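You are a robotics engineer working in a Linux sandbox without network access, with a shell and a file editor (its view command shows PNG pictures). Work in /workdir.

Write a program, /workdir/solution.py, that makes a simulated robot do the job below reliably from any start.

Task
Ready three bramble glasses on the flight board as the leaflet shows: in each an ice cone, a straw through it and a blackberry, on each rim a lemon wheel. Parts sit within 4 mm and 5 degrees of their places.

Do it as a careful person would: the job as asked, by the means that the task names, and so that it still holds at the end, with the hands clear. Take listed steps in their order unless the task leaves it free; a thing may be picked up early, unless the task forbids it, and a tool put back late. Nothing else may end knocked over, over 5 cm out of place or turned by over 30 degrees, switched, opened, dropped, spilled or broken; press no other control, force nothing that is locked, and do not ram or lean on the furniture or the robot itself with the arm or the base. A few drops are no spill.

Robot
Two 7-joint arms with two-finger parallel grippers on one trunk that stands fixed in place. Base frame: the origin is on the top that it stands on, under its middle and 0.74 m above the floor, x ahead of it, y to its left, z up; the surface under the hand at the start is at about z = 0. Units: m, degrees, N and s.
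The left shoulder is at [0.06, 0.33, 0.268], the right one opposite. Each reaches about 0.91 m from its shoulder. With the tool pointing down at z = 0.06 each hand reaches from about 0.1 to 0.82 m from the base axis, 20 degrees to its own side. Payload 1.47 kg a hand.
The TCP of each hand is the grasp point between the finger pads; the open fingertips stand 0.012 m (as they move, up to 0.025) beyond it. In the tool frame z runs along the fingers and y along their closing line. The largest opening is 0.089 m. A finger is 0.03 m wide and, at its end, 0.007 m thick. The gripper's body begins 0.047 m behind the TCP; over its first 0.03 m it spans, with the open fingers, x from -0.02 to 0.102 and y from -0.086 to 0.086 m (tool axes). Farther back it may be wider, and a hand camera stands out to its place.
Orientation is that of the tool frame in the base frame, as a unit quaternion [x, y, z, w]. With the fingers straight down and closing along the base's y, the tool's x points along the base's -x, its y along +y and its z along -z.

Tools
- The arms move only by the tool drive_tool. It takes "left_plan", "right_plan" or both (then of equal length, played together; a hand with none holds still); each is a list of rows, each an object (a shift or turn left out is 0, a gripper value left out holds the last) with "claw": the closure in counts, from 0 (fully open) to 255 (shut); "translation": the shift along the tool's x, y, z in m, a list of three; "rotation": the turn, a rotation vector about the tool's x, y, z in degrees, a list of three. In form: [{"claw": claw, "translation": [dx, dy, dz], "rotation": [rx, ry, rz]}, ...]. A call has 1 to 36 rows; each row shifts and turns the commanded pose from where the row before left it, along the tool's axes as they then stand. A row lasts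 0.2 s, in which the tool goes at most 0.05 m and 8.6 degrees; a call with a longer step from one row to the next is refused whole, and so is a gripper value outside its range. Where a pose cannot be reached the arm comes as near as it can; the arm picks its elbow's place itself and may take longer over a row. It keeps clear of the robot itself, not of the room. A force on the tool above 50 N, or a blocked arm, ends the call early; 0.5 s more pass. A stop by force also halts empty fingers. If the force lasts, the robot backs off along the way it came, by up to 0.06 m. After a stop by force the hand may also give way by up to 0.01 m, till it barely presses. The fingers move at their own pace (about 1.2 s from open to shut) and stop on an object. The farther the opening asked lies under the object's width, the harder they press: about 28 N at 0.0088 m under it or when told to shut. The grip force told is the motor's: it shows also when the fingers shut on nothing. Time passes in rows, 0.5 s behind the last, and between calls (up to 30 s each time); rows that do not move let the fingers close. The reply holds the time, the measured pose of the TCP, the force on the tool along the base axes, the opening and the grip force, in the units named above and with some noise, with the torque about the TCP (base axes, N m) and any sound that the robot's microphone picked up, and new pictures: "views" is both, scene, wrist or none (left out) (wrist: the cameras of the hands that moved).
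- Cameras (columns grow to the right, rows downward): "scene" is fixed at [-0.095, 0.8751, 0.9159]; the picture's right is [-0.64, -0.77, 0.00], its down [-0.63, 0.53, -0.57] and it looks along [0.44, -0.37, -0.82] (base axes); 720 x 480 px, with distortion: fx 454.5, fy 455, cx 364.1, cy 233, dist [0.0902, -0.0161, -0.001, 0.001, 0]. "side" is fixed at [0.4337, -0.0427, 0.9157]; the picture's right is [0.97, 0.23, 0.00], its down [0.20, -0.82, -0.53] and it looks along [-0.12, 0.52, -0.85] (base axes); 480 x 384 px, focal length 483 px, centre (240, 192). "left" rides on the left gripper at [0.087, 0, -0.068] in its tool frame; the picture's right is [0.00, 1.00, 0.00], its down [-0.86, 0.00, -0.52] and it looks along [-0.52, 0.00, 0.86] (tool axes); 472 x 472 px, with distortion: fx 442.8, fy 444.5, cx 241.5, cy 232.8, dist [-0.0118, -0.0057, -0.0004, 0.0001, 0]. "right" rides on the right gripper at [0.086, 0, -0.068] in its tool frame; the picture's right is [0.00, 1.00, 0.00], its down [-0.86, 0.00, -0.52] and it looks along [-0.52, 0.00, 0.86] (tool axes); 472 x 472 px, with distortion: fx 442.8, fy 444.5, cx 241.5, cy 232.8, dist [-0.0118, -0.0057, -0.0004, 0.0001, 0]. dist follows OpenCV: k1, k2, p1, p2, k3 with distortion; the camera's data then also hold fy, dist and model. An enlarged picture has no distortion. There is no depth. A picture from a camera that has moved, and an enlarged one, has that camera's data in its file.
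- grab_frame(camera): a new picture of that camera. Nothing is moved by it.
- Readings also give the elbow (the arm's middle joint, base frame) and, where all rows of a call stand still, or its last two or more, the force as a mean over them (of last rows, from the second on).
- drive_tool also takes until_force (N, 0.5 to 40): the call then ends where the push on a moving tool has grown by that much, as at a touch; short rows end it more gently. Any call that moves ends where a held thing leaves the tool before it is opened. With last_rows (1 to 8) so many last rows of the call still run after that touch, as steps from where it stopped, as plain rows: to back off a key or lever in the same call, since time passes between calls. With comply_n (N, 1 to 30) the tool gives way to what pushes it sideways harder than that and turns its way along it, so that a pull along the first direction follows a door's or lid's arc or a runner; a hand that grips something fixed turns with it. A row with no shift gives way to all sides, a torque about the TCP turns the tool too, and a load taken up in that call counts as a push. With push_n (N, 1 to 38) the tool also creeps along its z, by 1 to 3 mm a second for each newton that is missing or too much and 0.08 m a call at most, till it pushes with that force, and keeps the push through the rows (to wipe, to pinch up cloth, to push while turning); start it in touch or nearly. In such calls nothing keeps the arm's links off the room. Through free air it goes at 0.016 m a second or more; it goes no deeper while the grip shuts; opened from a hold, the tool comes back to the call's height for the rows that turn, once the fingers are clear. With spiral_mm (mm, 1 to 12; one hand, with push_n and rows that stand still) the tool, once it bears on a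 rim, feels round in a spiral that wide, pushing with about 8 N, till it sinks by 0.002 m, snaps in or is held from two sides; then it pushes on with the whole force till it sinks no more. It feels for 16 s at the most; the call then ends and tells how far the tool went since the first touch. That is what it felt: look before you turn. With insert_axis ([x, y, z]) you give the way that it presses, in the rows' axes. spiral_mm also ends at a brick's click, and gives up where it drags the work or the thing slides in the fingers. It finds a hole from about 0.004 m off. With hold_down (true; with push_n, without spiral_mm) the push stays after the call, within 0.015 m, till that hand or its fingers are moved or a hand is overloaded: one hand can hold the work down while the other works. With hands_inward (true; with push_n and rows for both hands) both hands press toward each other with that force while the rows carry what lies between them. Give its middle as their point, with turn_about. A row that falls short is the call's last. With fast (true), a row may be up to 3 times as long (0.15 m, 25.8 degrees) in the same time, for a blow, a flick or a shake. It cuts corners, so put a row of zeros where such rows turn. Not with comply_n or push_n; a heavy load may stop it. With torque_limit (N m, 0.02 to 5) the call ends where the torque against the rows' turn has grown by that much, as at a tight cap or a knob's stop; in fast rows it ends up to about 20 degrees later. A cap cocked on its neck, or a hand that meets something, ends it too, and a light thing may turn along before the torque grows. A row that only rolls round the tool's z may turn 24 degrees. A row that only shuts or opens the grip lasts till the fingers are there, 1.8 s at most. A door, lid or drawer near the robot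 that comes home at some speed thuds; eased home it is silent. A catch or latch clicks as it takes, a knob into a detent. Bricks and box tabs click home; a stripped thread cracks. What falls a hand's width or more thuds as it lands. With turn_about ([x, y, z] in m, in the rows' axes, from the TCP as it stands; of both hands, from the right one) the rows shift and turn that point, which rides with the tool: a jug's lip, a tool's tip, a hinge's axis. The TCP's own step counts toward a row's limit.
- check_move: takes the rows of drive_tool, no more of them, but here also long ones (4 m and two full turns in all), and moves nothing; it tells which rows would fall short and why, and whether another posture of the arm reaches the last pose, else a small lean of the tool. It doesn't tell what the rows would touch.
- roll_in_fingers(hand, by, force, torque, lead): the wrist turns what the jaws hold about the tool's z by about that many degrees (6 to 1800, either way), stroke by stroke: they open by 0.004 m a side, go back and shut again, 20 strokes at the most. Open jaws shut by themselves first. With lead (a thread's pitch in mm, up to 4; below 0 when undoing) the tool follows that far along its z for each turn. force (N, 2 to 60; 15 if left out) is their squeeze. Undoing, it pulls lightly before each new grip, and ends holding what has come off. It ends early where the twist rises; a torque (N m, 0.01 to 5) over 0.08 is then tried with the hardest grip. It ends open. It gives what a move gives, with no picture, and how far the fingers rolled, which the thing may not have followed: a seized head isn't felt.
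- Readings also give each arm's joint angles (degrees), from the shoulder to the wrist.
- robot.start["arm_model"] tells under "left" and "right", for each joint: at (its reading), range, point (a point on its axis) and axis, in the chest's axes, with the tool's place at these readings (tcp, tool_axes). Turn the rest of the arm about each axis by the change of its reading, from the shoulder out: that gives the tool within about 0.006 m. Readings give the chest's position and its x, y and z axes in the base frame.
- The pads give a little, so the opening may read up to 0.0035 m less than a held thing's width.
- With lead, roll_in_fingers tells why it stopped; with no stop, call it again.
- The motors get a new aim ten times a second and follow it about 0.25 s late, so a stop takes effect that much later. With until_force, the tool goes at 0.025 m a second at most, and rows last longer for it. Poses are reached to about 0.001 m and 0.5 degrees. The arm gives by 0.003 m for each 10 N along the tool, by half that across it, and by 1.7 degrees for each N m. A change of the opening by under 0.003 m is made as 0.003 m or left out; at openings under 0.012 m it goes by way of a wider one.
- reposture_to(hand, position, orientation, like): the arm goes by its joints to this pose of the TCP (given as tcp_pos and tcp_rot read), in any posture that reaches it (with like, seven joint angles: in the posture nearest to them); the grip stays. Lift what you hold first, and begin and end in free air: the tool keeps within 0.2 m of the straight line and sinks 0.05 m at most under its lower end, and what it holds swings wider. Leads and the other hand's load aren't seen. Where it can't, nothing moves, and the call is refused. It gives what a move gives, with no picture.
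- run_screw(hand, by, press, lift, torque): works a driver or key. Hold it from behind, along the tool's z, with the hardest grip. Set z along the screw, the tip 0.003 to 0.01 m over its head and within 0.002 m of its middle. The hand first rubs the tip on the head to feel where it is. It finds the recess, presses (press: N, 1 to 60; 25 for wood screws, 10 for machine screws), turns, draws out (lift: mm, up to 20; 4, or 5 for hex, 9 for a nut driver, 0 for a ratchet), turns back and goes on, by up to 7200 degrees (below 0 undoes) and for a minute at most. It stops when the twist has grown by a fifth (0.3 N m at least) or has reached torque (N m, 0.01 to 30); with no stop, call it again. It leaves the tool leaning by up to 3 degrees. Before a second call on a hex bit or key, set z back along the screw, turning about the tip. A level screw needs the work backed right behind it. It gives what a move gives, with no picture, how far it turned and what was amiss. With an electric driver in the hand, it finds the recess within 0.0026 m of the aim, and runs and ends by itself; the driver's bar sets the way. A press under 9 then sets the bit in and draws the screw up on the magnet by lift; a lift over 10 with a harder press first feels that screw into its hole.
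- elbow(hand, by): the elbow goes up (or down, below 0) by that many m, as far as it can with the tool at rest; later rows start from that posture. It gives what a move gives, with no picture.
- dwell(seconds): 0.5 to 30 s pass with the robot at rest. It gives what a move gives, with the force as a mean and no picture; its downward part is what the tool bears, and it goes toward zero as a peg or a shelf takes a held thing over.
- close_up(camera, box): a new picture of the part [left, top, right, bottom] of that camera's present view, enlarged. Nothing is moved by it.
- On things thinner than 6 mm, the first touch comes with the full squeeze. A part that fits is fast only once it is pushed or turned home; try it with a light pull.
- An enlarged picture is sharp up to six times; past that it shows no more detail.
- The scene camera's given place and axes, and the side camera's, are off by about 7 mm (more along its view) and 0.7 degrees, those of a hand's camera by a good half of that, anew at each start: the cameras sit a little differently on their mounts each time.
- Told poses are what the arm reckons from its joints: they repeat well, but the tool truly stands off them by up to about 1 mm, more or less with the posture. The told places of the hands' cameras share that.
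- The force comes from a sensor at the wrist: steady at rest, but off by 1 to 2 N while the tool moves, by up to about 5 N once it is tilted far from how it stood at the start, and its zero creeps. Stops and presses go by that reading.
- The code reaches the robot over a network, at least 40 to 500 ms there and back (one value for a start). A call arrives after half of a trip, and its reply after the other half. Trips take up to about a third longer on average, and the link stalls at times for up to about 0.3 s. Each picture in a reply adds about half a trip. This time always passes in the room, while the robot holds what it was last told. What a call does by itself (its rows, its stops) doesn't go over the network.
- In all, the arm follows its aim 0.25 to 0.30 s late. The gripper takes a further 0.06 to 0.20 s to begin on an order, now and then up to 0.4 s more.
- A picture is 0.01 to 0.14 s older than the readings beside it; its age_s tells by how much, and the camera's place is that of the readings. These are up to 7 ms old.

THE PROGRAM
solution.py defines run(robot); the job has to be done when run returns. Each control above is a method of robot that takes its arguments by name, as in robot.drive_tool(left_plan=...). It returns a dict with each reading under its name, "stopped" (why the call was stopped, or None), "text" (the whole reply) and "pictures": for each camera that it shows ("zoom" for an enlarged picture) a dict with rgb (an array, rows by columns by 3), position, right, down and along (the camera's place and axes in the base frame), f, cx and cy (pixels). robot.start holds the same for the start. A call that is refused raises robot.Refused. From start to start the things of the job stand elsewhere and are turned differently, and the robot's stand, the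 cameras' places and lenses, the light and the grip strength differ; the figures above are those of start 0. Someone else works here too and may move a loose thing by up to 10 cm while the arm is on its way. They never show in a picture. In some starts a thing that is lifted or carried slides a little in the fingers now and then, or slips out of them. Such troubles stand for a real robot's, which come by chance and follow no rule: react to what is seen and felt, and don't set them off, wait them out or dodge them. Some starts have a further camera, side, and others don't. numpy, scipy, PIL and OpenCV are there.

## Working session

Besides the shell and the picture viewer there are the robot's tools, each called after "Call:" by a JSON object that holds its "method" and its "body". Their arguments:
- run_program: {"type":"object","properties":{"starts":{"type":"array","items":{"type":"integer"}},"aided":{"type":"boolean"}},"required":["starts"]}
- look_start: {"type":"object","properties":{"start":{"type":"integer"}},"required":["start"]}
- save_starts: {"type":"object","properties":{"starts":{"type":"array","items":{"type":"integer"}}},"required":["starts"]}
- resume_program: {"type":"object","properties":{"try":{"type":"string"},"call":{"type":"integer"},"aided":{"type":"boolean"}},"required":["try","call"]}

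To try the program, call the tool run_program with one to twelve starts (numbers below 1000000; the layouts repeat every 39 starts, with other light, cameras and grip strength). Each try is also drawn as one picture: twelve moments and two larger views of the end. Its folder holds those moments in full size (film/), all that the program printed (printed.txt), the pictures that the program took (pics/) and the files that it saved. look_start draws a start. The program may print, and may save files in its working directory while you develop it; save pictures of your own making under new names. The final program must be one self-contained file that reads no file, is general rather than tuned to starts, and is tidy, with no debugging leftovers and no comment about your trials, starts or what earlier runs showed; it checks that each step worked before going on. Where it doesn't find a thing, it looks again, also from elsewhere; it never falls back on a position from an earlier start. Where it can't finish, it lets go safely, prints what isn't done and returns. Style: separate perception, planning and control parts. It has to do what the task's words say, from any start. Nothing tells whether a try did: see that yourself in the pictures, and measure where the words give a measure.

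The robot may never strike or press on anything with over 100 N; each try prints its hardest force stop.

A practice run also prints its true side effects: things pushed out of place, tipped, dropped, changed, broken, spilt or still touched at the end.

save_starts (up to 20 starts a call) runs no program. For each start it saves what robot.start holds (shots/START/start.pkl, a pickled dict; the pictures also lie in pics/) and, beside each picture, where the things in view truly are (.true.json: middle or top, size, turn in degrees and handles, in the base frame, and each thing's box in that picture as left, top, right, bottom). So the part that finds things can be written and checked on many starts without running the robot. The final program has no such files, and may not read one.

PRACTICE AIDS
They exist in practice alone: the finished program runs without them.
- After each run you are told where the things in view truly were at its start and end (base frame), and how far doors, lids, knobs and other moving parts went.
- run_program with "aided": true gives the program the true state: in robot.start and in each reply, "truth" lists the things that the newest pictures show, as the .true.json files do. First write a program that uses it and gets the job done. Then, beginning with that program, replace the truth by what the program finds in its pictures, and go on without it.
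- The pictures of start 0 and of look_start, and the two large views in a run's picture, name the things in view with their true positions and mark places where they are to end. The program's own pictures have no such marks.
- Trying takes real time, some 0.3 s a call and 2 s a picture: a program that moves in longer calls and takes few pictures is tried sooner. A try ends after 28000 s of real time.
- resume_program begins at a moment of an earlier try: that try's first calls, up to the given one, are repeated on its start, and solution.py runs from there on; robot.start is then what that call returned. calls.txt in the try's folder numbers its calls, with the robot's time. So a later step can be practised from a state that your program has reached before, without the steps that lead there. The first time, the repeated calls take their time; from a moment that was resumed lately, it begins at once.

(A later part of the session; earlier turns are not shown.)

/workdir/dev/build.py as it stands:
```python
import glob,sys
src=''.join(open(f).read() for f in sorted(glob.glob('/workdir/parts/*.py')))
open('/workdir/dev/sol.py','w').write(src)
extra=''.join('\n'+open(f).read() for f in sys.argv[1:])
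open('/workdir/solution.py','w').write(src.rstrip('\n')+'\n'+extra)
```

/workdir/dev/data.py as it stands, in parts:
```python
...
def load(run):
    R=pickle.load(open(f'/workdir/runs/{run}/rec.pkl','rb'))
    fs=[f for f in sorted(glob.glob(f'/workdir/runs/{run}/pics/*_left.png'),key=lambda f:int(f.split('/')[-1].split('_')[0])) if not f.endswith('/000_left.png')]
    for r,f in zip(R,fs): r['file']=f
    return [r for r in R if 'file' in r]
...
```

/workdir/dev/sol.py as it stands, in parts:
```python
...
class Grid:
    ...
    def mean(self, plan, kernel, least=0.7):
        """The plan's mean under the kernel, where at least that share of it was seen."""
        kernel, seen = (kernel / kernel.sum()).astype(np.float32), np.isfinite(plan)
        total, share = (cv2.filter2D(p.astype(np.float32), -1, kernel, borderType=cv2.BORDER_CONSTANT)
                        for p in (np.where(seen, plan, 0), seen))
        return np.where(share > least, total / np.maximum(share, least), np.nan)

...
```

Call:
{"method": "resume_program", "body": {"try": "026_start2", "call": 642}}

```text
start 2: the program crashed; ended at 864 s after 76 calls; force stops 0; side effects: fl berry2 broken; picture: runs/027_start2/film.png
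truly, at the start (base frame, m): flight board middle [0.338, 0.025, 0.009], turned -88.0 degrees; serving glass middle [0.36, 0.261, 0.048], turned -167.0 degrees; ice cone middle [0.23, -0.215, 0.054], turned -92.0 degrees; purple straw middle [0.289, -0.354, 0.088], turned -100.0 degrees; garnish blackberry middle [0.463, -0.021, 0.013], turned -12.0 degrees; lemon wheel middle [0.446, 0.151, 0.032], turned 15.0 degrees; serving glass middle [0.55, 0.354, 0.048], turned -52.0 degrees; ice cone middle [0.32, -0.217, 0.054], turned -22.0 degrees; purple straw middle [0.334, -0.362, 0.088], turned -100.0 degrees; garnish blackberry middle [0.462, -0.067, 0.013], turned -3.0 degrees; lemon wheel middle [0.458, 0.108, 0.032], turned 15.0 degrees; serving glass middle [0.285, 0.387, 0.048], turned 8.0 degrees; ice cone middle [0.41, -0.22, 0.054], turned 48.0 degrees; purple straw middle [0.378, -0.369, 0.088], turned -100.0 degrees; garnish blackberry middle [0.46, -0.113, 0.013], turned 6.0 degrees; lemon wheel middle [0.469, 0.064, 0.032], turned 15.0 degrees
truly, at the end (base frame, m): flight board middle [0.338, 0.025, 0.009], turned -88.0 degrees; serving glass middle [0.34, 0.025, 0.059], turned -175.0 degrees; ice cone middle [0.23, -0.215, 0.054], turned -92.0 degrees; purple straw middle [0.34, 0.023, 0.106], turned -27.0 degrees; garnish blackberry middle [0.364, 0.012, 0.084], turned -117.0 degrees; lemon wheel middle [0.446, 0.151, 0.032], turned 15.0 degrees; serving glass middle [0.55, 0.354, 0.048], turned -52.0 degrees; ice cone middle [0.339, 0.024, 0.076], turned -5.0 degrees; purple straw middle [0.343, -0.086, 0.106], turned -69.0 degrees; garnish blackberry middle [0.462, -0.067, 0.013], turned -3.0 degrees; lemon wheel middle [0.319, -0.054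, 0.105], turned -54.0 degrees; serving glass middle [0.342, -0.086, 0.059], turned -49.0 degrees; ice cone middle [0.342, -0.086, 0.076], turned 65.0 degrees; purple straw middle [0.378, -0.369, 0.088], turned -100.0 degrees; garnish blackberry middle [0.462, -0.113, 0.013], turned 10.0 degrees; lemon wheel middle [0.317, 0.056, 0.105], turned -54.0 degrees
Traceback (most recent call last):
  File "solution.py", line 1720, in run
    claw(160+3*k); out.append(claw(c))
                              ~~~~^^^
  File "solution.py", line 1716, in claw
    t=h.rig.reply['clock']; h.drive([{'claw':c}]); return '%.1f/%.1fN(%.1fs)'%(h.opening*1000,h.squeeze,h.rig.reply['clock']-t)
                            ~~~~~~~^^^^^^^^^^^^^^
  File "solution.py", line 1317, in drive
    stopped = self.rig.call("drive_tool", **plan, **options)["stopped"]
              ~~~~~~~~~~~~~^^^^^^^^^^^^^^^^^^^^^^^^^^^^^^^^^
  File "solution.py", line 1275, in call
    raise Dropped("the part has slipped out of the fingers")
<run_path>.Dropped: the part has slipped out of the fingers
```

```bash
cd /workdir; cat runs/027_start2/log.txt
```

```text
186 24.0 23.8/0.0N(1.0s) 23.8/0.1N(1.1s) 23.8/0.0N(1.1s) 23.8/0.1N(1.0s) d23.8/0.0
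187 23.7 23.8/0.0N(1.3s) 23.8/0.0N(1.3s) 23.8/0.0N(1.1s) 23.8/0.0N(1.1s) d23.8/0.1
188 23.3 23.8/0.0N(1.3s) 23.8/0.0N(1.5s) 23.8/0.0N(1.1s) 23.8/0.1N(1.0s) d23.8/0.1
189 23.0 22.8/0.0N(1.2s) 22.8/0.1N(1.3s) 22.8/0.1N(1.1s) 22.8/0.0N(1.1s) d22.8/0.1
190 22.6 22.8/0.1N(1.3s) 22.8/0.0N(1.3s) 22.8/0.0N(1.0s) 22.8/0.0N(1.3s) d22.8/0.1
191 22.3 22.8/0.1N(1.1s) 22.8/0.1N(1.1s) 22.8/0.0N(1.3s) 22.8/0.0N(1.1s) d22.8/0.1
192 21.9 22.1/0.7N(1.2s) 22.4/0.7N(1.0s) 22.1/1.0N(1.3s) 22.4/0.8N(1.3s) d22.4/0.8
193 21.6 22.1/1.1N(1.1s) 22.4/0.9N(1.1s) 22.1/0.6N(1.1s) 22.4/1.2N(1.1s) d22.4/1.1
```

```bash
cd /workdir; cat > dev/exp6.py <<'EOF'
def run(robot):
    log=open('log.txt','w')
    def claw(*cs):
        r=robot.drive_tool(left_plan=[{'claw':c} for c in cs]); return '%.1f/%.1fN%s'%(r['left_opening']*1000,r['left_finger_force'],'!' if r['stopped'] else '')
    for c in [203,203,200,206,209,193,194,195,196,197,198,199,200,201,202,203,204,206,209,212,193]:
        out=[]
        for k in range(3):
            claw(160+3*k); out.append(claw(c))
            if k==2: r=robot.dwell(seconds=2); out.append('d%.1f/%.1f'%(r['left_opening']*1000,r['left_finger_force']))
        print(c,'%.1f'%(88.8*(1-c/255)),*out,file=log,flush=True)
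EOF
python3 dev/build.py dev/exp6.py
```

```text
(no output)
```

Call:
{"method": "resume_program", "body": {"try": "026_start2", "call": 642}}

```text
start 2: the program ran to its end; ended at 978 s after 147 calls; force stops 0; side effects: fl berry2 broken; picture: runs/028_start2/film.png
truly, at the start (base frame, m): flight board middle [0.338, 0.025, 0.009], turned -88.0 degrees; serving glass middle [0.36, 0.261, 0.048], turned -167.0 degrees; ice cone middle [0.23, -0.215, 0.054], turned -92.0 degrees; purple straw middle [0.289, -0.354, 0.088], turned -100.0 degrees; garnish blackberry middle [0.463, -0.021, 0.013], turned -12.0 degrees; lemon wheel middle [0.446, 0.151, 0.032], turned 15.0 degrees; serving glass middle [0.55, 0.354, 0.048], turned -52.0 degrees; ice cone middle [0.32, -0.217, 0.054], turned -22.0 degrees; purple straw middle [0.334, -0.362, 0.088], turned -100.0 degrees; garnish blackberry middle [0.462, -0.067, 0.013], turned -3.0 degrees; lemon wheel middle [0.458, 0.108, 0.032], turned 15.0 degrees; serving glass middle [0.285, 0.387, 0.048], turned 8.0 degrees; ice cone middle [0.41, -0.22, 0.054], turned 48.0 degrees; purple straw middle [0.378, -0.369, 0.088], turned -100.0 degrees; garnish blackberry middle [0.46, -0.113, 0.013], turned 6.0 degrees; lemon wheel middle [0.469, 0.064, 0.032], turned 15.0 degrees
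truly, at the end (base frame, m): flight board middle [0.338, 0.025, 0.009], turned -88.0 degrees; serving glass middle [0.34, 0.025, 0.059], turned -175.0 degrees; ice cone middle [0.23, -0.215, 0.054], turned -92.0 degrees; purple straw middle [0.34, 0.023, 0.106], turned -27.0 degrees; lemon wheel middle [0.446, 0.151, 0.032], turned 15.0 degrees; serving glass middle [0.55, 0.354, 0.048], turned -52.0 degrees; ice cone middle [0.339, 0.024, 0.076], turned -5.0 degrees; purple straw middle [0.343, -0.086, 0.106], turned -69.0 degrees; garnish blackberry middle [0.462, -0.067, 0.013], turned -3.0 degrees; lemon wheel middle [0.319, -0.054, 0.105], turned -54.0 degrees; serving glass middle [0.342, -0.086, 0.059], turned -49.0 degrees; ice cone middle [0.342, -0.086, 0.076], turned 65.0 degrees; purple straw middle [0.378, -0.369, 0.088], turned -100.0 degrees; garnish blackberry middle [0.46, -0.113, 0.013], turned 10.0 degrees; lemon wheel middle [0.317, 0.056, 0.105], turned -54.0 degrees; long garnish dish middle [0.462, -0.067, 0.005], turned -92.0 degrees
```

```bash
cd /workdir; cat runs/028_start2/log.txt
```

```text
203 18.1 19.5/4.7N 18.8/2.0N 28.1/0.1N! d18.8/1.7
203 18.1 18.8/0.6N! 17.5/0.1N 17.5/0.1N d17.5/0.1
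200 19.2 18.8/0.0N 18.8/0.0N 18.8/0.0N d18.8/0.1
206 17.1 16.8/0.1N 16.8/0.1N 16.8/0.1N d16.8/0.0
209 16.0 16.5/1.0N 16.5/0.9N 15.8/1.6N d15.8/1.2
193 21.6 22.1/0.1N 22.1/0.0N 22.1/0.1N d22.1/0.1
194 21.2 20.8/0.1N 20.8/0.1N 20.8/0.1N d20.8/0.1
195 20.9 20.8/0.1N 20.8/0.1N 20.8/0.1N d20.8/0.0
196 20.5 20.1/0.0N 20.1/0.0N 20.1/0.1N d20.1/0.1
197 20.2 20.1/0.0N 20.1/0.1N 20.1/0.1N d20.1/0.0
198 19.8 20.1/0.1N 20.1/0.1N 20.1/0.1N d20.1/0.0
199 19.5 20.1/0.1N 20.1/0.1N 20.1/0.1N d20.1/0.0
200 19.2 18.8/0.0N 18.8/0.1N 18.8/0.0N d18.8/0.0
201 18.8 18.8/0.0N 18.8/0.1N 18.8/0.0N d18.8/0.0
202 18.5 18.2/0.0N 18.2/0.2N 18.2/0.0N d18.2/0.0
203 18.1 18.2/0.1N 18.2/0.0N 18.2/0.2N d18.2/0.0
204 17.8 18.2/0.1N 18.2/0.0N 18.2/0.0N d18.2/0.0
206 17.1 16.8/0.0N 16.8/0.0N 16.8/0.0N d16.8/0.1
209 16.0 16.5/1.2N 16.5/0.1N 15.8/1.0N d15.8/1.5
212 15.0 15.5/0.9N 15.5/1.5N 15.5/2.3N d15.5/2.0
193 21.6 21.5/0.2N 21.5/0.0N 21.5/0.1N d21.5/0.1
```

```bash
cd /workdir; cat > dev/exp6.py <<'EOF'
def run(robot):
    log=open('log.txt','w')
    def claw(*cs):
        r=robot.drive_tool(left_plan=[{'claw':c} for c in cs]); return '%.1f'%(r['left_opening']*1000)
    asks=range(188,200)
    print('     ',*['%4d'%a for a in asks],file=log)
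    for s in [160,161,162,170,174,175,176,177,178,179,180]:
        print(s,*[claw(s)[:0]+claw(c) for c in asks],claw(s),file=log,flush=True)
    print('ramp',*[claw(170)[:0]+claw(*range(180,c+1)) for c in asks],file=log,flush=True)
    print('ramp2',*[claw(170)[:0]+claw(c-9,c-6,c-3,c) for c in asks],file=log,flush=True)
    print('float',*[claw(170)[:0]+claw(c+.5) for c in asks],file=log,flush=True)
    print('from below',*[claw(215)[:0]+claw(c) for c in asks],file=log,flush=True)
    print('steps',claw(170),*[claw(c) for c in range(180,205)],file=log,flush=True)
EOF
python3 dev/build.py dev/exp6.py
```

```text
(no output)
```

Call:
{"method": "run_program", "body": {"starts": [2], "aided": true}}

```text
start 2: the program ran to its end; ended at 500 s after 397 calls; force stops 0; side effects: none; picture: runs/029_start2/film.png
truly, at the start (base frame, m): flight board middle [0.338, 0.025, 0.009], turned -88.0 degrees; serving glass middle [0.36, 0.261, 0.048], turned -167.0 degrees; ice cone middle [0.23, -0.215, 0.054], turned -92.0 degrees; purple straw middle [0.289, -0.354, 0.088], turned -100.0 degrees; garnish blackberry middle [0.463, -0.021, 0.013], turned -12.0 degrees; lemon wheel middle [0.446, 0.151, 0.032], turned 15.0 degrees; serving glass middle [0.55, 0.354, 0.048], turned -52.0 degrees; ice cone middle [0.32, -0.217, 0.054], turned -22.0 degrees; purple straw middle [0.334, -0.362, 0.088], turned -100.0 degrees; garnish blackberry middle [0.462, -0.067, 0.013], turned -3.0 degrees; lemon wheel middle [0.458, 0.108, 0.032], turned 15.0 degrees; serving glass middle [0.285, 0.387, 0.048], turned 8.0 degrees; ice cone middle [0.41, -0.22, 0.054], turned 48.0 degrees; purple straw middle [0.378, -0.369, 0.088], turned -100.0 degrees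; garnish blackberry middle [0.46, -0.113, 0.013], turned 6.0 degrees; lemon wheel middle [0.469, 0.064, 0.032], turned 15.0 degrees
truly, at the end (base frame, m): flight board middle [0.338, 0.025, 0.009], turned -88.0 degrees; serving glass middle [0.36, 0.261, 0.048], turned -167.0 degrees; ice cone middle [0.23, -0.215, 0.054], turned -92.0 degrees; purple straw middle [0.289, -0.354, 0.088], turned -100.0 degrees; garnish blackberry middle [0.463, -0.021, 0.013], turned -12.0 degrees; lemon wheel middle [0.446, 0.151, 0.032], turned 15.0 degrees; serving glass middle [0.55, 0.354, 0.048], turned -52.0 degrees; ice cone middle [0.32, -0.217, 0.054], turned -22.0 degrees; purple straw middle [0.334, -0.362, 0.088], turned -100.0 degrees; garnish blackberry middle [0.462, -0.067, 0.013], turned -3.0 degrees; lemon wheel middle [0.458, 0.108, 0.032], turned 15.0 degrees; serving glass middle [0.285, 0.387, 0.048], turned 8.0 degrees; ice cone middle [0.41, -0.22, 0.054], turned 48.0 degrees; purple straw middle [0.378, -0.369, 0.088], turned -100.0 degrees; garnish blackberry middle [0.46, -0.113, 0.013], turned 6.0 degrees; lemon wheel middle [0.469, 0.064, 0.032], turned 15.0 degrees
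```

```bash
cd /workdir; cat runs/029_start2/log.txt
```

```text
       188  189  190  191  192  193  194  195  196  197  198  199
160 23.8 22.8 22.8 22.8 21.5 21.5 21.5 20.8 20.8 19.5 19.5 19.5 32.7
161 23.8 22.8 22.8 22.8 21.5 21.5 21.5 20.8 20.8 19.5 19.5 19.5 32.7
162 23.8 22.8 22.8 22.8 21.5 21.5 21.5 20.8 20.8 19.5 19.5 19.5 32.7
170 23.8 22.8 22.8 22.8 21.5 21.5 21.5 20.8 20.8 19.5 19.5 19.5 29.7
174 23.8 22.8 22.8 22.8 21.5 21.5 21.5 20.8 20.8 20.8 19.5 19.5 28.7
175 23.8 22.8 22.8 22.4 21.5 21.5 21.5 20.5 20.5 20.5 19.5 19.5 27.7
176 23.8 22.4 22.4 22.4 21.5 21.5 21.5 20.5 20.5 20.5 19.5 19.5 27.7
177 23.8 22.4 22.4 22.4 21.5 21.5 21.5 20.5 20.5 20.5 19.5 19.5 27.7
178 23.8 22.4 22.4 22.4 21.5 21.5 21.5 20.5 20.5 20.5 19.5 19.5 26.4
179 23.8 22.4 22.4 22.4 21.5 21.5 21.5 20.5 20.5 20.5 19.5 19.5 26.4
180 23.8 22.4 22.4 22.4 21.5 21.5 21.5 20.5 20.5 20.5 19.5 19.5 26.4
ramp 23.8 23.8 23.8 23.8 23.8 23.8 20.5 20.5 20.5 20.5 20.5 20.5
ramp2 22.4 22.1 23.1 21.5 21.5 21.5 21.5 20.5 20.5 20.5 19.5 19.5
float 23.8 22.4 22.4 22.4 21.5 21.5 20.5 20.5 20.5 19.5 19.5 19.5
from below 23.8 22.4 22.4 22.4 21.5 21.5 21.5 20.5 20.5 20.5 19.5 19.5
steps 29.7 26.4 26.4 26.4 26.4 23.8 23.8 23.8 23.8 23.8 23.8 23.8 23.8 23.8 23.8 20.5 20.5 20.5 20.5 20.5 20.5 20.5 20.5 17.5 17.5 17.5
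```

```bash
cd /workdir; cat > dev/exp6.py <<'EOF'
def run(robot):
    log=open('log.txt','w')
    def claw(*cs):
        r=robot.drive_tool(left_plan=[{'claw':float(c)} for c in cs]); return r['left_opening']*1000,r['left_finger_force']
    for dz in range(6):
        out=[]; first=162
        for c in np.arange(first,180,.75):
            claw(145); o,f=claw(c)
            if f>.25 or len(out)==0: out.append('%.2f>%.1f/%.1f'%(88.8*(1-c/255),o,f))
            else: out[-1:]=['%.2f>%.1f/%.1f'%(88.8*(1-c/255),o,f)]
            if f>8: break
        claw(145); r=robot.drive_tool(left_plan=[{'translation':[0,0,-.0007]}])
        print('%.1f'%(r['left_tcp_pos'][2]*1000),*out,file=log,flush=True)
EOF
python3 dev/build.py dev/exp6.py
```

```text
(no output)
```

Call:
{"method": "resume_program", "body": {"try": "026_start2", "call": 390}}

```text
start 2: the program ran to its end; ended at 945 s after 300 calls; force stops 0; side effects: none; picture: runs/030_start2/film.png
truly, at the start (base frame, m): flight board middle [0.338, 0.025, 0.009], turned -88.0 degrees; serving glass middle [0.36, 0.261, 0.048], turned -167.0 degrees; ice cone middle [0.23, -0.215, 0.054], turned -92.0 degrees; purple straw middle [0.289, -0.354, 0.088], turned -100.0 degrees; garnish blackberry middle [0.463, -0.021, 0.013], turned -12.0 degrees; lemon wheel middle [0.446, 0.151, 0.032], turned 15.0 degrees; serving glass middle [0.55, 0.354, 0.048], turned -52.0 degrees; ice cone middle [0.32, -0.217, 0.054], turned -22.0 degrees; purple straw middle [0.334, -0.362, 0.088], turned -100.0 degrees; garnish blackberry middle [0.462, -0.067, 0.013], turned -3.0 degrees; lemon wheel middle [0.458, 0.108, 0.032], turned 15.0 degrees; serving glass middle [0.285, 0.387, 0.048], turned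 8.0 degrees; ice cone middle [0.41, -0.22, 0.054], turned 48.0 degrees; purple straw middle [0.378, -0.369, 0.088], turned -100.0 degrees; garnish blackberry middle [0.46, -0.113, 0.013], turned 6.0 degrees; lemon wheel middle [0.469, 0.064, 0.032], turned 15.0 degrees
truly, at the end (base frame, m): flight board middle [0.338, 0.025, 0.009], turned -88.0 degrees; serving glass middle [0.34, 0.025, 0.059], turned -175.0 degrees; ice cone middle [0.23, -0.214, 0.054], turned -92.0 degrees; purple straw middle [0.289, -0.354, 0.088], turned -100.0 degrees; garnish blackberry middle [0.463, -0.021, 0.013], turned -12.0 degrees; lemon wheel middle [0.446, 0.151, 0.032], turned 15.0 degrees; serving glass middle [0.55, 0.354, 0.048], turned -52.0 degrees; ice cone middle [0.319, -0.217, 0.054], turned -20.0 degrees; purple straw middle [0.334, -0.362, 0.088], turned -100.0 degrees; garnish blackberry middle [0.462, -0.067, 0.013], turned -3.0 degrees; lemon wheel middle [0.458, 0.108, 0.032], turned 15.0 degrees; serving glass middle [0.343, -0.086, 0.059], turned -49.0 degrees; ice cone middle [0.41, -0.22, 0.054], turned 48.0 degrees; purple straw middle [0.378, -0.369, 0.088], turned -100.0 degrees; garnish blackberry middle [0.46, -0.113, 0.013], turned 6.0 degrees; lemon wheel middle [0.469, 0.064, 0.032], turned 15.0 degrees
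```

```bash
cd /workdir; cat runs/030_start2/log.txt
```

```text
106.5 31.08>30.7/0.1 29.77>30.4/0.2 29.51>29.7/1.0 29.25>29.7/0.4 28.99>29.7/1.4 28.73>29.0/1.6 28.47>29.0/2.8 28.21>29.0/2.6 27.95>29.0/2.0 27.68>29.0/4.6 27.42>29.7/4.5 27.16>29.7/4.0 26.90>29.7/4.6 26.64>29.7/6.3 26.38>29.7/21.1
107.0 29.51>29.7/0.1 29.25>29.0/0.9 28.73>29.0/0.0 28.47>29.0/1.7 28.21>29.0/2.1 27.95>29.0/2.6 27.68>29.0/1.9 27.42>29.0/3.9 27.16>29.0/4.2 26.90>29.0/4.0 26.64>29.0/4.5 26.38>28.7/6.1
108.1 29.51>29.7/0.0 29.25>29.0/0.5 28.73>29.0/0.1 28.21>28.7/0.0 27.95>28.7/2.1 27.68>28.7/2.0 27.42>28.7/2.5 27.16>28.7/4.3 26.90>28.7/4.1 26.64>28.7/4.1 26.38>28.7/4.1
108.6 29.51>29.7/0.0 28.47>28.7/0.0 28.21>28.4/1.1 27.95>28.4/2.6 27.68>28.4/2.3 27.42>28.7/2.7 27.16>28.7/2.9 26.90>28.7/3.8 26.64>28.7/4.7 26.38>28.7/4.3
109.6 28.21>28.4/0.0 27.95>28.4/1.2 27.68>28.4/2.2 27.42>28.4/1.8 27.16>28.4/2.1 26.90>28.4/2.1 26.64>28.4/4.2 26.38>28.4/5.0
109.6 28.99>29.0/0.1 27.95>28.4/0.1 27.68>28.4/1.3 27.42>28.1/1.6 27.16>28.1/1.6 26.90>28.1/2.2 26.64>28.1/2.8 26.38>28.1/3.7
```

```bash
cd /workdir; cat > dev/exp6.py <<'EOF'
def run(robot):
    log=open('log.txt','w')
    def claw(*cs):
        r=robot.drive_tool(left_plan=[{'claw':float(c)} for c in cs]); 
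        if r['stopped']: r=robot.drive_tool(left_plan=[{'claw':float(c)} for c in cs]); out.append('!')
        return r['left_opening']*1000,r['left_finger_force']
    out=[]; last=''
    for c in np.arange(190,222,.4):
        claw(c-18); o,f=claw(c); s='%.2f>%.1f/%.1f'%(88.8*(1-c/255),o,f)
        if f>.25: out+=[last,s] if last else [s]; last=''
        else: last=s
        if f>5: print(*out,file=log,flush=True); out=[]
    print(*out,file=log,flush=True)
EOF
python3 dev/build.py dev/exp6.py
```

```text
(no output)
```

Call:
{"method": "resume_program", "body": {"try": "026_start2", "call": 642}}

```text
start 2: the program ran to its end; ended at 944 s after 160 calls; force stops 0; side effects: fl berry2 broken; fl berry2 is still touched; picture: runs/031_start2/film.png
truly, at the start (base frame, m): flight board middle [0.338, 0.025, 0.009], turned -88.0 degrees; serving glass middle [0.36, 0.261, 0.048], turned -167.0 degrees; ice cone middle [0.23, -0.215, 0.054], turned -92.0 degrees; purple straw middle [0.289, -0.354, 0.088], turned -100.0 degrees; garnish blackberry middle [0.463, -0.021, 0.013], turned -12.0 degrees; lemon wheel middle [0.446, 0.151, 0.032], turned 15.0 degrees; serving glass middle [0.55, 0.354, 0.048], turned -52.0 degrees; ice cone middle [0.32, -0.217, 0.054], turned -22.0 degrees; purple straw middle [0.334, -0.362, 0.088], turned -100.0 degrees; garnish blackberry middle [0.462, -0.067, 0.013], turned -3.0 degrees; lemon wheel middle [0.458, 0.108, 0.032], turned 15.0 degrees; serving glass middle [0.285, 0.387, 0.048], turned 8.0 degrees; ice cone middle [0.41, -0.22, 0.054], turned 48.0 degrees; purple straw middle [0.378, -0.369, 0.088], turned -100.0 degrees; garnish blackberry middle [0.46, -0.113, 0.013], turned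 6.0 degrees; lemon wheel middle [0.469, 0.064, 0.032], turned 15.0 degrees
truly, at the end (base frame, m): flight board middle [0.338, 0.025, 0.009], turned -88.0 degrees; serving glass middle [0.34, 0.025, 0.059], turned -175.0 degrees; ice cone middle [0.23, -0.215, 0.054], turned -92.0 degrees; purple straw middle [0.34, 0.023, 0.106], turned -27.0 degrees; lemon wheel middle [0.446, 0.151, 0.032], turned 15.0 degrees; serving glass middle [0.55, 0.354, 0.048], turned -52.0 degrees; ice cone middle [0.339, 0.024, 0.076], turned -5.0 degrees; purple straw middle [0.343, -0.086, 0.106], turned -69.0 degrees; garnish blackberry middle [0.462, -0.067, 0.013], turned -3.0 degrees; lemon wheel middle [0.319, -0.054, 0.105], turned -54.0 degrees; serving glass middle [0.342, -0.086, 0.059], turned -49.0 degrees; ice cone middle [0.342, -0.086, 0.076], turned 65.0 degrees; purple straw middle [0.378, -0.369, 0.088], turned -100.0 degrees; garnish blackberry middle [0.461, -0.112, 0.013], turned 10.0 degrees; lemon wheel middle [0.317, 0.056, 0.105], turned -54.0 degrees; long garnish dish middle [0.462, -0.067, 0.005], turned -92.0 degrees
```

```bash
cd /workdir; cat runs/031_start2/log.txt
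```

```text
22.36>22.8/0.1 22.22>22.1/0.5 22.08>22.4/0.9 21.94>22.8/0.9 21.80>22.1/0.8 21.66>22.4/1.0 21.52>22.1/0.7 21.38>22.4/0.6 21.24>20.1/11.4
17.90>18.5/0.0 17.76>17.5/0.3 17.20>17.5/0.1 17.06>17.2/1.0 16.92>17.5/1.1 16.78>17.2/1.3 16.65>17.5/1.2 16.51>17.2/1.1 16.37>16.8/1.4 16.23>14.9/16.9
14.83>15.2/0.0 14.70>14.5/0.8 14.56>14.5/0.5 14.28>14.9/0.1 14.14>14.5/1.0 14.00>14.5/0.4 13.86>13.9/0.9 13.72>14.5/1.0 13.58>13.9/1.2 13.44>13.9/1.9 13.30>13.5/2.5 13.16>13.5/1.8 13.02>13.5/2.4 12.88>13.5/2.6 12.75>13.5/2.0 12.61>13.5/2.2 12.47>13.5/4.4 12.33>13.5/2.3 12.19>13.5/3.8 12.05>13.2/4.9 11.91>13.2/4.6 11.77>13.2/4.8 11.63>13.5/4.2
```

```bash
cd /workdir; cat > dev/exp6.py <<'EOF'
def run(robot):
    import pickle
    rng=np.random.default_rng(0); R=[]
    def claw(*cs):
        r=robot.drive_tool(left_plan=[{'claw':float(c)} for c in cs]); R.append((cs,r['left_opening']*1000,r['left_finger_force'],r['clock']))
    for k in range(150):
        claw(rng.uniform(150,180)); claw(rng.uniform(190,205))
    for k in range(50):
        claw(0); claw(rng.uniform(188,198))
    for k in range(40):
        claw(255); claw(160); claw(rng.uniform(188,198))
    pickle.dump(R,open('rec.pkl','wb'))
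EOF
python3 dev/build.py dev/exp6.py
```

```text
(no output)
```

Call:
{"method": "run_program", "body": {"starts": [3], "aided": true}}

```text
start 3: the program ran to its end; ended at 756 s after 520 calls; force stops 0; side effects: none; picture: runs/032_start3/film.png
truly, at the start (base frame, m): flight board middle [0.268, 0.226, 0.009], turned 90.0 degrees; serving glass middle [0.089, 0.462, 0.048], turned 22.0 degrees; ice cone middle [0.255, -0.021, 0.054], turned -92.0 degrees; purple straw middle [0.264, -0.154, 0.088], turned -70.0 degrees; garnish blackberry middle [0.387, 0.176, 0.013], turned 15.0 degrees; lemon wheel middle [0.443, 0.359, 0.032], turned -16.0 degrees; serving glass middle [0.419, 0.491, 0.048], turned -44.0 degrees; ice cone middle [0.345, -0.025, 0.054], turned -22.0 degrees; purple straw middle [0.306, -0.138, 0.088], turned -70.0 degrees; garnish blackberry middle [0.407, 0.135, 0.013], turned 24.0 degrees; lemon wheel middle [0.43, 0.316, 0.032], turned -16.0 degrees; serving glass middle [0.254, 0.528, 0.048], turned -88.0 degrees; ice cone middle [0.435, -0.029, 0.054], turned 48.0 degrees; purple straw middle [0.348, -0.123, 0.088], turned -70.0 degrees; garnish blackberry middle [0.426, 0.093, 0.013], turned 33.0 degrees; lemon wheel middle [0.417, 0.273, 0.032], turned -16.0 degrees
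truly, at the end (base frame, m): flight board middle [0.268, 0.226, 0.009], turned 90.0 degrees; serving glass middle [0.089, 0.462, 0.048], turned 22.0 degrees; ice cone middle [0.255, -0.021, 0.054], turned -92.0 degrees; purple straw middle [0.264, -0.154, 0.088], turned -70.0 degrees; garnish blackberry middle [0.387, 0.176, 0.013], turned 15.0 degrees; lemon wheel middle [0.443, 0.359, 0.032], turned -16.0 degrees; serving glass middle [0.419, 0.491, 0.048], turned -44.0 degrees; ice cone middle [0.345, -0.025, 0.054], turned -22.0 degrees; purple straw middle [0.306, -0.138, 0.088], turned -70.0 degrees; garnish blackberry middle [0.407, 0.135, 0.013], turned 24.0 degrees; lemon wheel middle [0.43, 0.316, 0.032], turned -16.0 degrees; serving glass middle [0.254, 0.528, 0.048], turned -88.0 degrees; ice cone middle [0.435, -0.029, 0.054], turned 48.0 degrees; purple straw middle [0.348, -0.123, 0.088], turned -70.0 degrees; garnish blackberry middle [0.426, 0.093, 0.013], turned 33.0 degrees; lemon wheel middle [0.417, 0.273, 0.032], turned -16.0 degrees
```

```bash
cd /workdir; cat > dev/t.py <<'EOF'
import pickle,numpy as np
from PIL import Image,ImageDraw
R=pickle.load(open('runs/032_start3/rec.pkl','rb'))
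ask=np.array([88.8*(1-r[0][-1]/255) for r in R]); o=np.array([r[1] for r in R])
im=Image.new('RGB',(1200,800),'white'); d=ImageDraw.Draw(im)
for i in range(len(R)):
    if 17<ask[i]<37:
        col=(int(255*i/300),0,255-int(255*i/300)) if i<300 else (0,160,0) if i<400 else (0,0,0)
        x=(ask[i]-17)*60; y=200-(o[i]-ask[i])*200; d.ellipse([x-3,y-3,x+3,y+3],fill=col)
for k in range(17,38): d.line([(k-17)*60,0,(k-17)*60,400],fill=(220,220,220)); d.text(((k-17)*60+2,2),str(k),fill='black')
for i in range(300):
    x=i*4; y=780-(o[i]%1.0)*360; d.ellipse([x-2,y-2,x+2,y+2],fill='red' if i%2 else 'blue')
im.save('pics/a.png'); print(np.unique(o[o<38]).round(1))
EOF
python3 dev/t.py
```

```text
[ 0.  17.6 18.9 19.5 20.  20.3 20.8 21.1 21.6 22.1 22.4 22.7 23.2 23.7
 25.6 26.9 27.5 28.8 29.6 30.7 31.7 32.8 33.6 34.7 35.5 36.8]
```

View /workdir/pics/a.png

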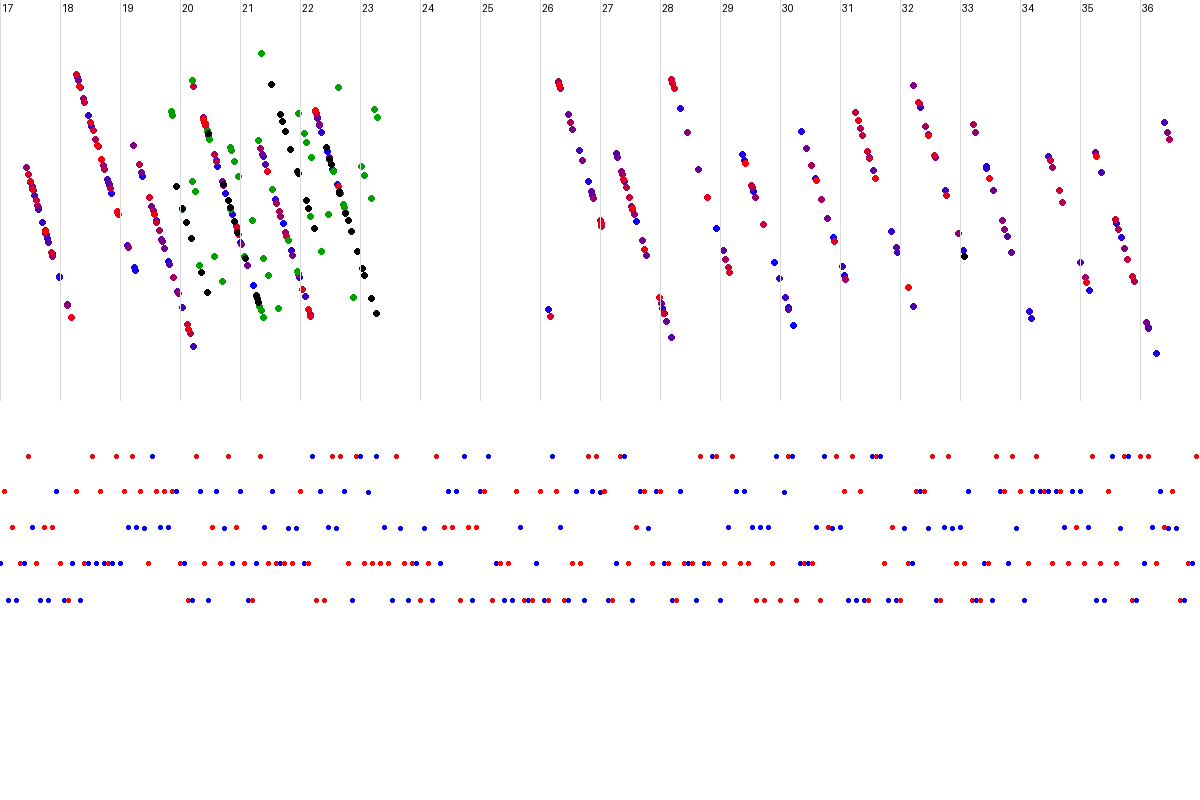

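```bash
cd /workdir; cat > dev/t.py <<'EOF'
import pickle,numpy as np
R=pickle.load(open('runs/032_start3/rec.pkl','rb'))
ask=np.array([88.8*(1-r[0][-1]/255) for r in R]); o=np.array([r[1] for r in R])
print(' '.join('%.1f|%.2f>%.1f'%(o[i-1],ask[i],o[i]) for i in range(301,400,2)))
print()
print(' '.join('%.1f,%.1f|%.2f>%.1f'%(o[i-2],o[i-1],ask[i],o[i]) for i in range(402,520,3)))
EOF
python3 dev/t.py
```

```text
88.8|20.21>20.3 88.8|21.30>21.6 88.8|23.19>23.2 88.8|20.85>21.1 88.3|21.35>20.8 88.8|20.46>20.8 88.3|21.48>21.1 88.8|20.50>20.8 88.8|19.86>20.3 88.8|22.11>22.4 88.8|22.74>22.7 88.8|21.97>22.4 88.8|20.71>20.3 88.8|21.80>21.6 88.8|21.28>20.8 88.3|22.89>22.4 88.8|20.80>20.8 88.8|22.36>22.1 88.8|22.67>22.7 88.3|20.33>20.0 88.3|21.37>22.1 88.8|21.64>21.1 88.8|20.20>20.8 88.8|23.03>23.2 88.8|20.91>21.1 88.8|22.19>22.4 88.8|22.72>22.7 88.8|20.98>21.1 88.8|22.07>22.4 88.8|22.18>22.1 88.8|20.05>20.0 88.8|22.64>23.2 88.3|21.55>21.6 88.8|23.25>23.7 88.8|22.76>22.7 88.3|20.26>20.3 88.8|20.58>20.3 88.8|21.39>21.1 88.8|22.56>22.7 88.8|21.39>20.8 88.8|23.29>23.7 88.8|20.85>20.8 88.8|20.84>21.1 88.8|21.08>20.8 88.3|21.20>21.1 88.3|23.08>23.2 88.8|22.47>22.4 88.8|21.33>20.8 88.8|21.96>21.6 88.3|19.88>20.3

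0.0,32.8|20.11>20.0 0.0,32.8|22.80>22.7 0.0,32.8|21.28>20.8 0.0,32.8|20.91>20.8 0.0,32.8|22.86>22.7 0.0,32.8|22.24>22.1 0.0,32.8|20.84>20.8 0.0,32.8|20.19>20.0 0.0,32.8|22.14>22.1 0.0,32.8|22.50>22.7 0.0,32.8|20.47>20.8 0.0,32.8|21.29>20.8 0.0,32.8|21.67>22.1 0.0,32.8|22.44>22.7 0.0,32.8|23.08>22.7 0.0,32.8|23.27>22.7 0.0,32.8|21.31>20.8 0.0,32.8|22.67>22.7 0.0,32.8|19.93>20.0 0.0,32.8|22.96>22.7 0.0,32.8|21.76>22.1 0.0,32.8|21.96>22.1 0.0,32.8|22.52>22.7 0.0,32.8|20.72>20.8 0.0,32.8|21.09>20.8 0.0,32.8|20.80>20.8 0.0,32.8|23.04>22.7 0.0,32.8|22.10>22.1 0.0,32.8|21.52>22.1 0.0,32.8|21.85>22.1 0.0,32.8|23.19>22.7 0.0,32.8|22.66>22.7 0.0,32.8|20.04>20.0 0.0,32.8|22.77>22.7 0.0,32.8|20.36>20.0 0.0,32.8|20.47>20.8 0.0,32.8|21.97>22.1 0.0,32.8|21.71>22.1 0.0,32.8|20.46>20.0 0.0,32.8|20.96>20.8
```

```bash
cd /workdir; cat > dev/exp6.py <<'EOF'
def run(robot):
    import pickle
    rng=np.random.default_rng(0); R=[]; log=open('log.txt','w')
    def ask(*mm):
        r=robot.drive_tool(left_plan=[{'claw':float(255*(1-m/88.8))} for m in mm]); return r['left_opening']*1000
    def phase():
        o=np.array([ask(m) for m in (34,30,26,22,26.,31,35)]); return (np.angle(np.exp(2j*np.pi*o).mean())/2/np.pi)%1
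    print('start %.2f %.2f'%(phase(),phase()),file=log,flush=True)
    for a in (0,0,10,10,10.3,10.6,7,7,7.3,7.6,4,4.5,2,2.5,1,13,13.5):
        o=ask(a); print('a',a,'%.1f %.2f'%(o,phase()),file=log,flush=True)
    for a in (1.6,2,2.5,3.3,5,5.5):
        ask(0); o=ask(a); print('shut a',a,'%.1f %.2f'%(o,phase()),file=log,flush=True)
    for a in (60,70,80,84,86,87,88,88.8,88.8):
        o=ask(a); print('a',a,'%.1f %.2f'%(o,phase()),file=log,flush=True)
    for seq in ((33,),(32.6,),(33.4,),(33,31,29),(30,27.5,25),(20,30),(20,30,20,30),(10,30),(0,0,30)):
        o=ask(*seq); print('seq',seq,'%.1f %.2f'%(o,phase()),file=log,flush=True)
EOF
python3 dev/build.py dev/exp6.py
```

```text
(no output)
```

Call:
{"method": "run_program", "body": {"starts": [3], "aided": true}}

```text
start 3: the program ran to its end; ended at 472 s after 348 calls; force stops 0; side effects: none; picture: runs/033_start3/film.png
truly, at the start (base frame, m): flight board middle [0.268, 0.226, 0.009], turned 90.0 degrees; serving glass middle [0.089, 0.462, 0.048], turned 22.0 degrees; ice cone middle [0.255, -0.021, 0.054], turned -92.0 degrees; purple straw middle [0.264, -0.154, 0.088], turned -70.0 degrees; garnish blackberry middle [0.387, 0.176, 0.013], turned 15.0 degrees; lemon wheel middle [0.443, 0.359, 0.032], turned -16.0 degrees; serving glass middle [0.419, 0.491, 0.048], turned -44.0 degrees; ice cone middle [0.345, -0.025, 0.054], turned -22.0 degrees; purple straw middle [0.306, -0.138, 0.088], turned -70.0 degrees; garnish blackberry middle [0.407, 0.135, 0.013], turned 24.0 degrees; lemon wheel middle [0.43, 0.316, 0.032], turned -16.0 degrees; serving glass middle [0.254, 0.528, 0.048], turned -88.0 degrees; ice cone middle [0.435, -0.029, 0.054], turned 48.0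 degrees; purple straw middle [0.348, -0.123, 0.088], turned -70.0 degrees; garnish blackberry middle [0.426, 0.093, 0.013], turned 33.0 degrees; lemon wheel middle [0.417, 0.273, 0.032], turned -16.0 degrees
truly, at the end (base frame, m): flight board middle [0.268, 0.226, 0.009], turned 90.0 degrees; serving glass middle [0.089, 0.462, 0.048], turned 22.0 degrees; ice cone middle [0.255, -0.021, 0.054], turned -92.0 degrees; purple straw middle [0.264, -0.154, 0.088], turned -70.0 degrees; garnish blackberry middle [0.387, 0.176, 0.013], turned 15.0 degrees; lemon wheel middle [0.443, 0.359, 0.032], turned -16.0 degrees; serving glass middle [0.419, 0.491, 0.048], turned -44.0 degrees; ice cone middle [0.345, -0.025, 0.054], turned -22.0 degrees; purple straw middle [0.306, -0.138, 0.088], turned -70.0 degrees; garnish blackberry middle [0.407, 0.135, 0.013], turned 24.0 degrees; lemon wheel middle [0.43, 0.316, 0.032], turned -16.0 degrees; serving glass middle [0.254, 0.528, 0.048], turned -88.0 degrees; ice cone middle [0.435, -0.029, 0.054], turned 48.0 degrees; purple straw middle [0.348, -0.123, 0.088], turned -70.0 degrees; garnish blackberry middle [0.426, 0.093, 0.013], turned 33.0 degrees; lemon wheel middle [0.417, 0.273, 0.032], turned -16.0 degrees
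```

```bash
cd /workdir; cat runs/033_start3/log.txt
```

```text
start 0.63 0.64
a 0 0.0 0.90
a 0 0.0 0.90
a 10 9.9 0.90
a 10 9.9 0.90
a 10.3 9.9 0.90
a 10.6 10.9 0.90
a 7 7.7 0.63
a 7 7.7 0.44
a 7.3 7.2 0.04
a 7.6 8.0 0.04
a 4 4.5 0.35
a 4.5 4.8 0.63
a 2 1.6 0.44
a 2.5 2.9 0.90
a 1 0.0 0.90
a 13 12.8 0.90
a 13.5 14.1 0.90
shut a 1.6 0.0 0.90
shut a 2 1.9 0.90
shut a 2.5 1.9 0.90
shut a 3.3 4.0 0.90
shut a 5 4.0 0.90
shut a 5.5 6.1 0.90
a 60 60.0 0.90
a 70 70.1 0.90
a 80 80.3 0.90
a 84 83.5 0.52
a 86 86.1 0.90
a 87 87.7 0.90
a 88 88.3 0.35
a 88.8 88.8 0.04
a 88.8 88.8 0.44
seq (33,) 32.3 0.46
seq (32.6,) 32.3 0.46
seq (33.4,) 32.3 0.46
seq (33, 31, 29) 28.0 0.90
seq (30, 27.5, 25) 24.8 0.90
seq (20, 30) 30.1 0.90
seq (20, 30, 20, 30) 30.1 0.04
seq (10, 30) 30.1 0.04
seq (0, 0, 30) 30.1 0.90
```

```bash
cd /workdir; cat > dev/exp6.py <<'EOF'
def run(robot):
    log=open('log.txt','w')
    def ask(*mm):
        r=robot.drive_tool(left_plan=[{'claw':float(255*(1-m/88.8))} for m in mm]); return r['left_opening']*1000
    def phase():
        o=np.array([ask(m) for m in (35,31,27,32)]); return (np.angle(np.exp(2j*np.pi*o).mean())/2/np.pi)%1
    for seq in ((30.5,),(29.7,),(33.6,),(34.2,),(30,28),(30.3,28.4,26.7),(29.6,27.3),(25,36),(44,26),(26,36,26,36),(34,36,34,36,33),(28.5,26.5,28.5)):
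        ask(88.8); out=['%.2f |'%phase()]
        for k in range(5): o=ask(*seq); out.append('%.1f>%.2f'%(o,phase()))
        print(seq,*out,file=log,flush=True)
EOF
python3 dev/build.py dev/exp6.py
```

```text
(no output)
```

Call:
{"method": "run_program", "body": {"starts": [3], "aided": true}}

```text
start 3: the program ran to its end; ended at 494 s after 360 calls; force stops 0; side effects: none; picture: runs/034_start3/film.png
truly, at the start (base frame, m): flight board middle [0.268, 0.226, 0.009], turned 90.0 degrees; serving glass middle [0.089, 0.462, 0.048], turned 22.0 degrees; ice cone middle [0.255, -0.021, 0.054], turned -92.0 degrees; purple straw middle [0.264, -0.154, 0.088], turned -70.0 degrees; garnish blackberry middle [0.387, 0.176, 0.013], turned 15.0 degrees; lemon wheel middle [0.443, 0.359, 0.032], turned -16.0 degrees; serving glass middle [0.419, 0.491, 0.048], turned -44.0 degrees; ice cone middle [0.345, -0.025, 0.054], turned -22.0 degrees; purple straw middle [0.306, -0.138, 0.088], turned -70.0 degrees; garnish blackberry middle [0.407, 0.135, 0.013], turned 24.0 degrees; lemon wheel middle [0.43, 0.316, 0.032], turned -16.0 degrees; serving glass middle [0.254, 0.528, 0.048], turned -88.0 degrees; ice cone middle [0.435, -0.029, 0.054], turned 48.0 degrees; purple straw middle [0.348, -0.123, 0.088], turned -70.0 degrees; garnish blackberry middle [0.426, 0.093, 0.013], turned 33.0 degrees; lemon wheel middle [0.417, 0.273, 0.032], turned -16.0 degrees
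truly, at the end (base frame, m): flight board middle [0.268, 0.226, 0.009], turned 90.0 degrees; serving glass middle [0.089, 0.462, 0.048], turned 22.0 degrees; ice cone middle [0.255, -0.021, 0.054], turned -92.0 degrees; purple straw middle [0.264, -0.154, 0.088], turned -70.0 degrees; garnish blackberry middle [0.387, 0.176, 0.013], turned 15.0 degrees; lemon wheel middle [0.443, 0.359, 0.032], turned -16.0 degrees; serving glass middle [0.419, 0.491, 0.048], turned -44.0 degrees; ice cone middle [0.345, -0.025, 0.054], turned -22.0 degrees; purple straw middle [0.306, -0.138, 0.088], turned -70.0 degrees; garnish blackberry middle [0.407, 0.135, 0.013], turned 24.0 degrees; lemon wheel middle [0.43, 0.316, 0.032], turned -16.0 degrees; serving glass middle [0.254, 0.528, 0.048], turned -88.0 degrees; ice cone middle [0.435, -0.029, 0.054], turned 48.0 degrees; purple straw middle [0.348, -0.123, 0.088], turned -70.0 degrees; garnish blackberry middle [0.426, 0.093, 0.013], turned 33.0 degrees; lemon wheel middle [0.417, 0.273, 0.032], turned -16.0 degrees
```

```bash
cd /workdir; cat runs/034_start3/log.txt
```

```text
(30.5,) 0.82 | 32.0>0.82 32.0>0.82 32.0>0.82 32.0>0.82 32.0>0.82
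(29.7,) 0.82 | 28.8>0.82 28.8>0.82 28.8>0.82 28.8>0.82 28.8>0.82
(33.6,) 0.45 | 34.4>0.45 34.4>0.45 34.4>0.45 34.7>0.74 34.7>0.74
(34.2,) 0.16 | 35.2>0.16 35.2>0.16 35.2>0.16 35.2>0.16 35.2>0.16
(30, 28) 0.74 | 27.5>0.74 27.5>0.74 27.5>0.74 27.5>0.74 27.5>0.74
(30.3, 28.4, 26.7) 0.49 | 26.4>0.45 26.4>0.50 28.5>0.50 28.5>0.50 28.5>0.50
(29.6, 27.3) 0.22 | 27.2>0.22 27.2>0.22 27.2>0.22 27.2>0.22 27.2>0.22
(25, 36) 0.45 | 36.0>0.10 36.0>0.10 36.0>0.91 36.0>0.91 36.0>0.91
(44, 26) 0.82 | 25.9>0.82 25.9>0.82 25.6>0.74 25.6>0.74 25.6>0.74
(26, 36, 26, 36) 0.74 | 35.5>0.49 35.5>0.49 35.5>0.49 35.5>0.49 36.5>0.29
(34, 36, 34, 36, 33) 0.74 | 32.8>0.70 32.8>0.70 32.8>0.70 32.8>0.70 32.8>0.70
(28.5, 26.5, 28.5) 0.22 | 29.1>0.16 29.1>0.16 29.1>0.16 29.1>0.16 29.1>0.16
```

```bash
cd /workdir; cat > dev/exp6.py <<'EOF'
def run(robot):
    log=open('log.txt','w')
    def ask(*mm,t=0):
        r=robot.drive_tool(left_plan=[{'claw':float(255*(1-m/88.8)),**({'translation':[0,0,t*(-1)**k]} if t else {})} for k,m in enumerate(mm)]); return r['left_opening']*1000
    def phase():
        o=np.array([ask(m) for m in (35,31,27,32)]); return (np.angle(np.exp(2j*np.pi*o).mean())/2/np.pi)%1
    for seq,t in (((25,36),2e-4),((60,30),2e-4),((0,32),2e-4),((26,36)*3,2e-4),((26,36)*3,0),((25.5,36.3,26.2,35.1,27.7,33),0),((88.8,30),2e-4),((7,),0)):
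        ask(88.8); out=['%.2f |'%phase()]
        for k in range(8): o=ask(*seq,t=t); out.append('%.1f>%.2f'%(o,phase()))
        print(seq,t,*out,file=log,flush=True)
EOF
python3 dev/build.py dev/exp6.py
```

```text
(no output)
```

Call:
{"method": "run_program", "body": {"starts": [1], "aided": true}}

```text
start 1: the program ran to its end; ended at 624 s after 360 calls; force stops 0; side effects: none; picture: runs/035_start1/film.png
truly, at the start (base frame, m): flight board middle [0.258, 0.394, 0.009], turned -96.0 degrees; serving glass middle [0.085, 0.576, 0.048], turned -146.0 degrees; ice cone middle [0.231, 0.142, 0.054], turned -97.0 degrees; purple straw middle [0.242, -0.007, 0.088], turned -101.0 degrees; garnish blackberry middle [0.405, 0.357, 0.013], turned -4.0 degrees; lemon wheel middle [0.424, 0.542, 0.032], turned -12.0 degrees; serving glass middle [0.232, 0.691, 0.048], turned 21.0 degrees; ice cone middle [0.32, 0.131, 0.054], turned -27.0 degrees; purple straw middle [0.286, -0.015, 0.088], turned -101.0 degrees; garnish blackberry middle [0.41, 0.311, 0.013], turned 5.0 degrees; lemon wheel middle [0.414, 0.498, 0.032], turned -12.0 degrees; serving glass middle [0.487, 0.688, 0.048], turned -118.0 degrees; ice cone middle [0.41, 0.12, 0.054], turned 43.0 degrees; purple straw middle [0.331, -0.024, 0.088], turned -101.0 degrees; garnish blackberry middle [0.416, 0.266, 0.013], turned 14.0 degrees; lemon wheel middle [0.405, 0.454, 0.032], turned -12.0 degrees
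truly, at the end (base frame, m): flight board middle [0.258, 0.394, 0.009], turned -96.0 degrees; serving glass middle [0.085, 0.576, 0.048], turned -146.0 degrees; ice cone middle [0.231, 0.142, 0.054], turned -97.0 degrees; purple straw middle [0.242, -0.007, 0.088], turned -101.0 degrees; garnish blackberry middle [0.405, 0.357, 0.013], turned -4.0 degrees; lemon wheel middle [0.424, 0.542, 0.032], turned -12.0 degrees; serving glass middle [0.232, 0.691, 0.048], turned 21.0 degrees; ice cone middle [0.32, 0.131, 0.054], turned -27.0 degrees; purple straw middle [0.286, -0.015, 0.088], turned -101.0 degrees; garnish blackberry middle [0.41, 0.311, 0.013], turned 5.0 degrees; lemon wheel middle [0.414, 0.498, 0.032], turned -12.0 degrees; serving glass middle [0.487, 0.688, 0.048], turned -118.0 degrees; ice cone middle [0.41, 0.12, 0.054], turned 43.0 degrees; purple straw middle [0.331, -0.024, 0.088], turned -101.0 degrees; garnish blackberry middle [0.416, 0.266, 0.013], turned 14.0 degrees; lemon wheel middle [0.405, 0.454, 0.032], turned -12.0 degrees
```

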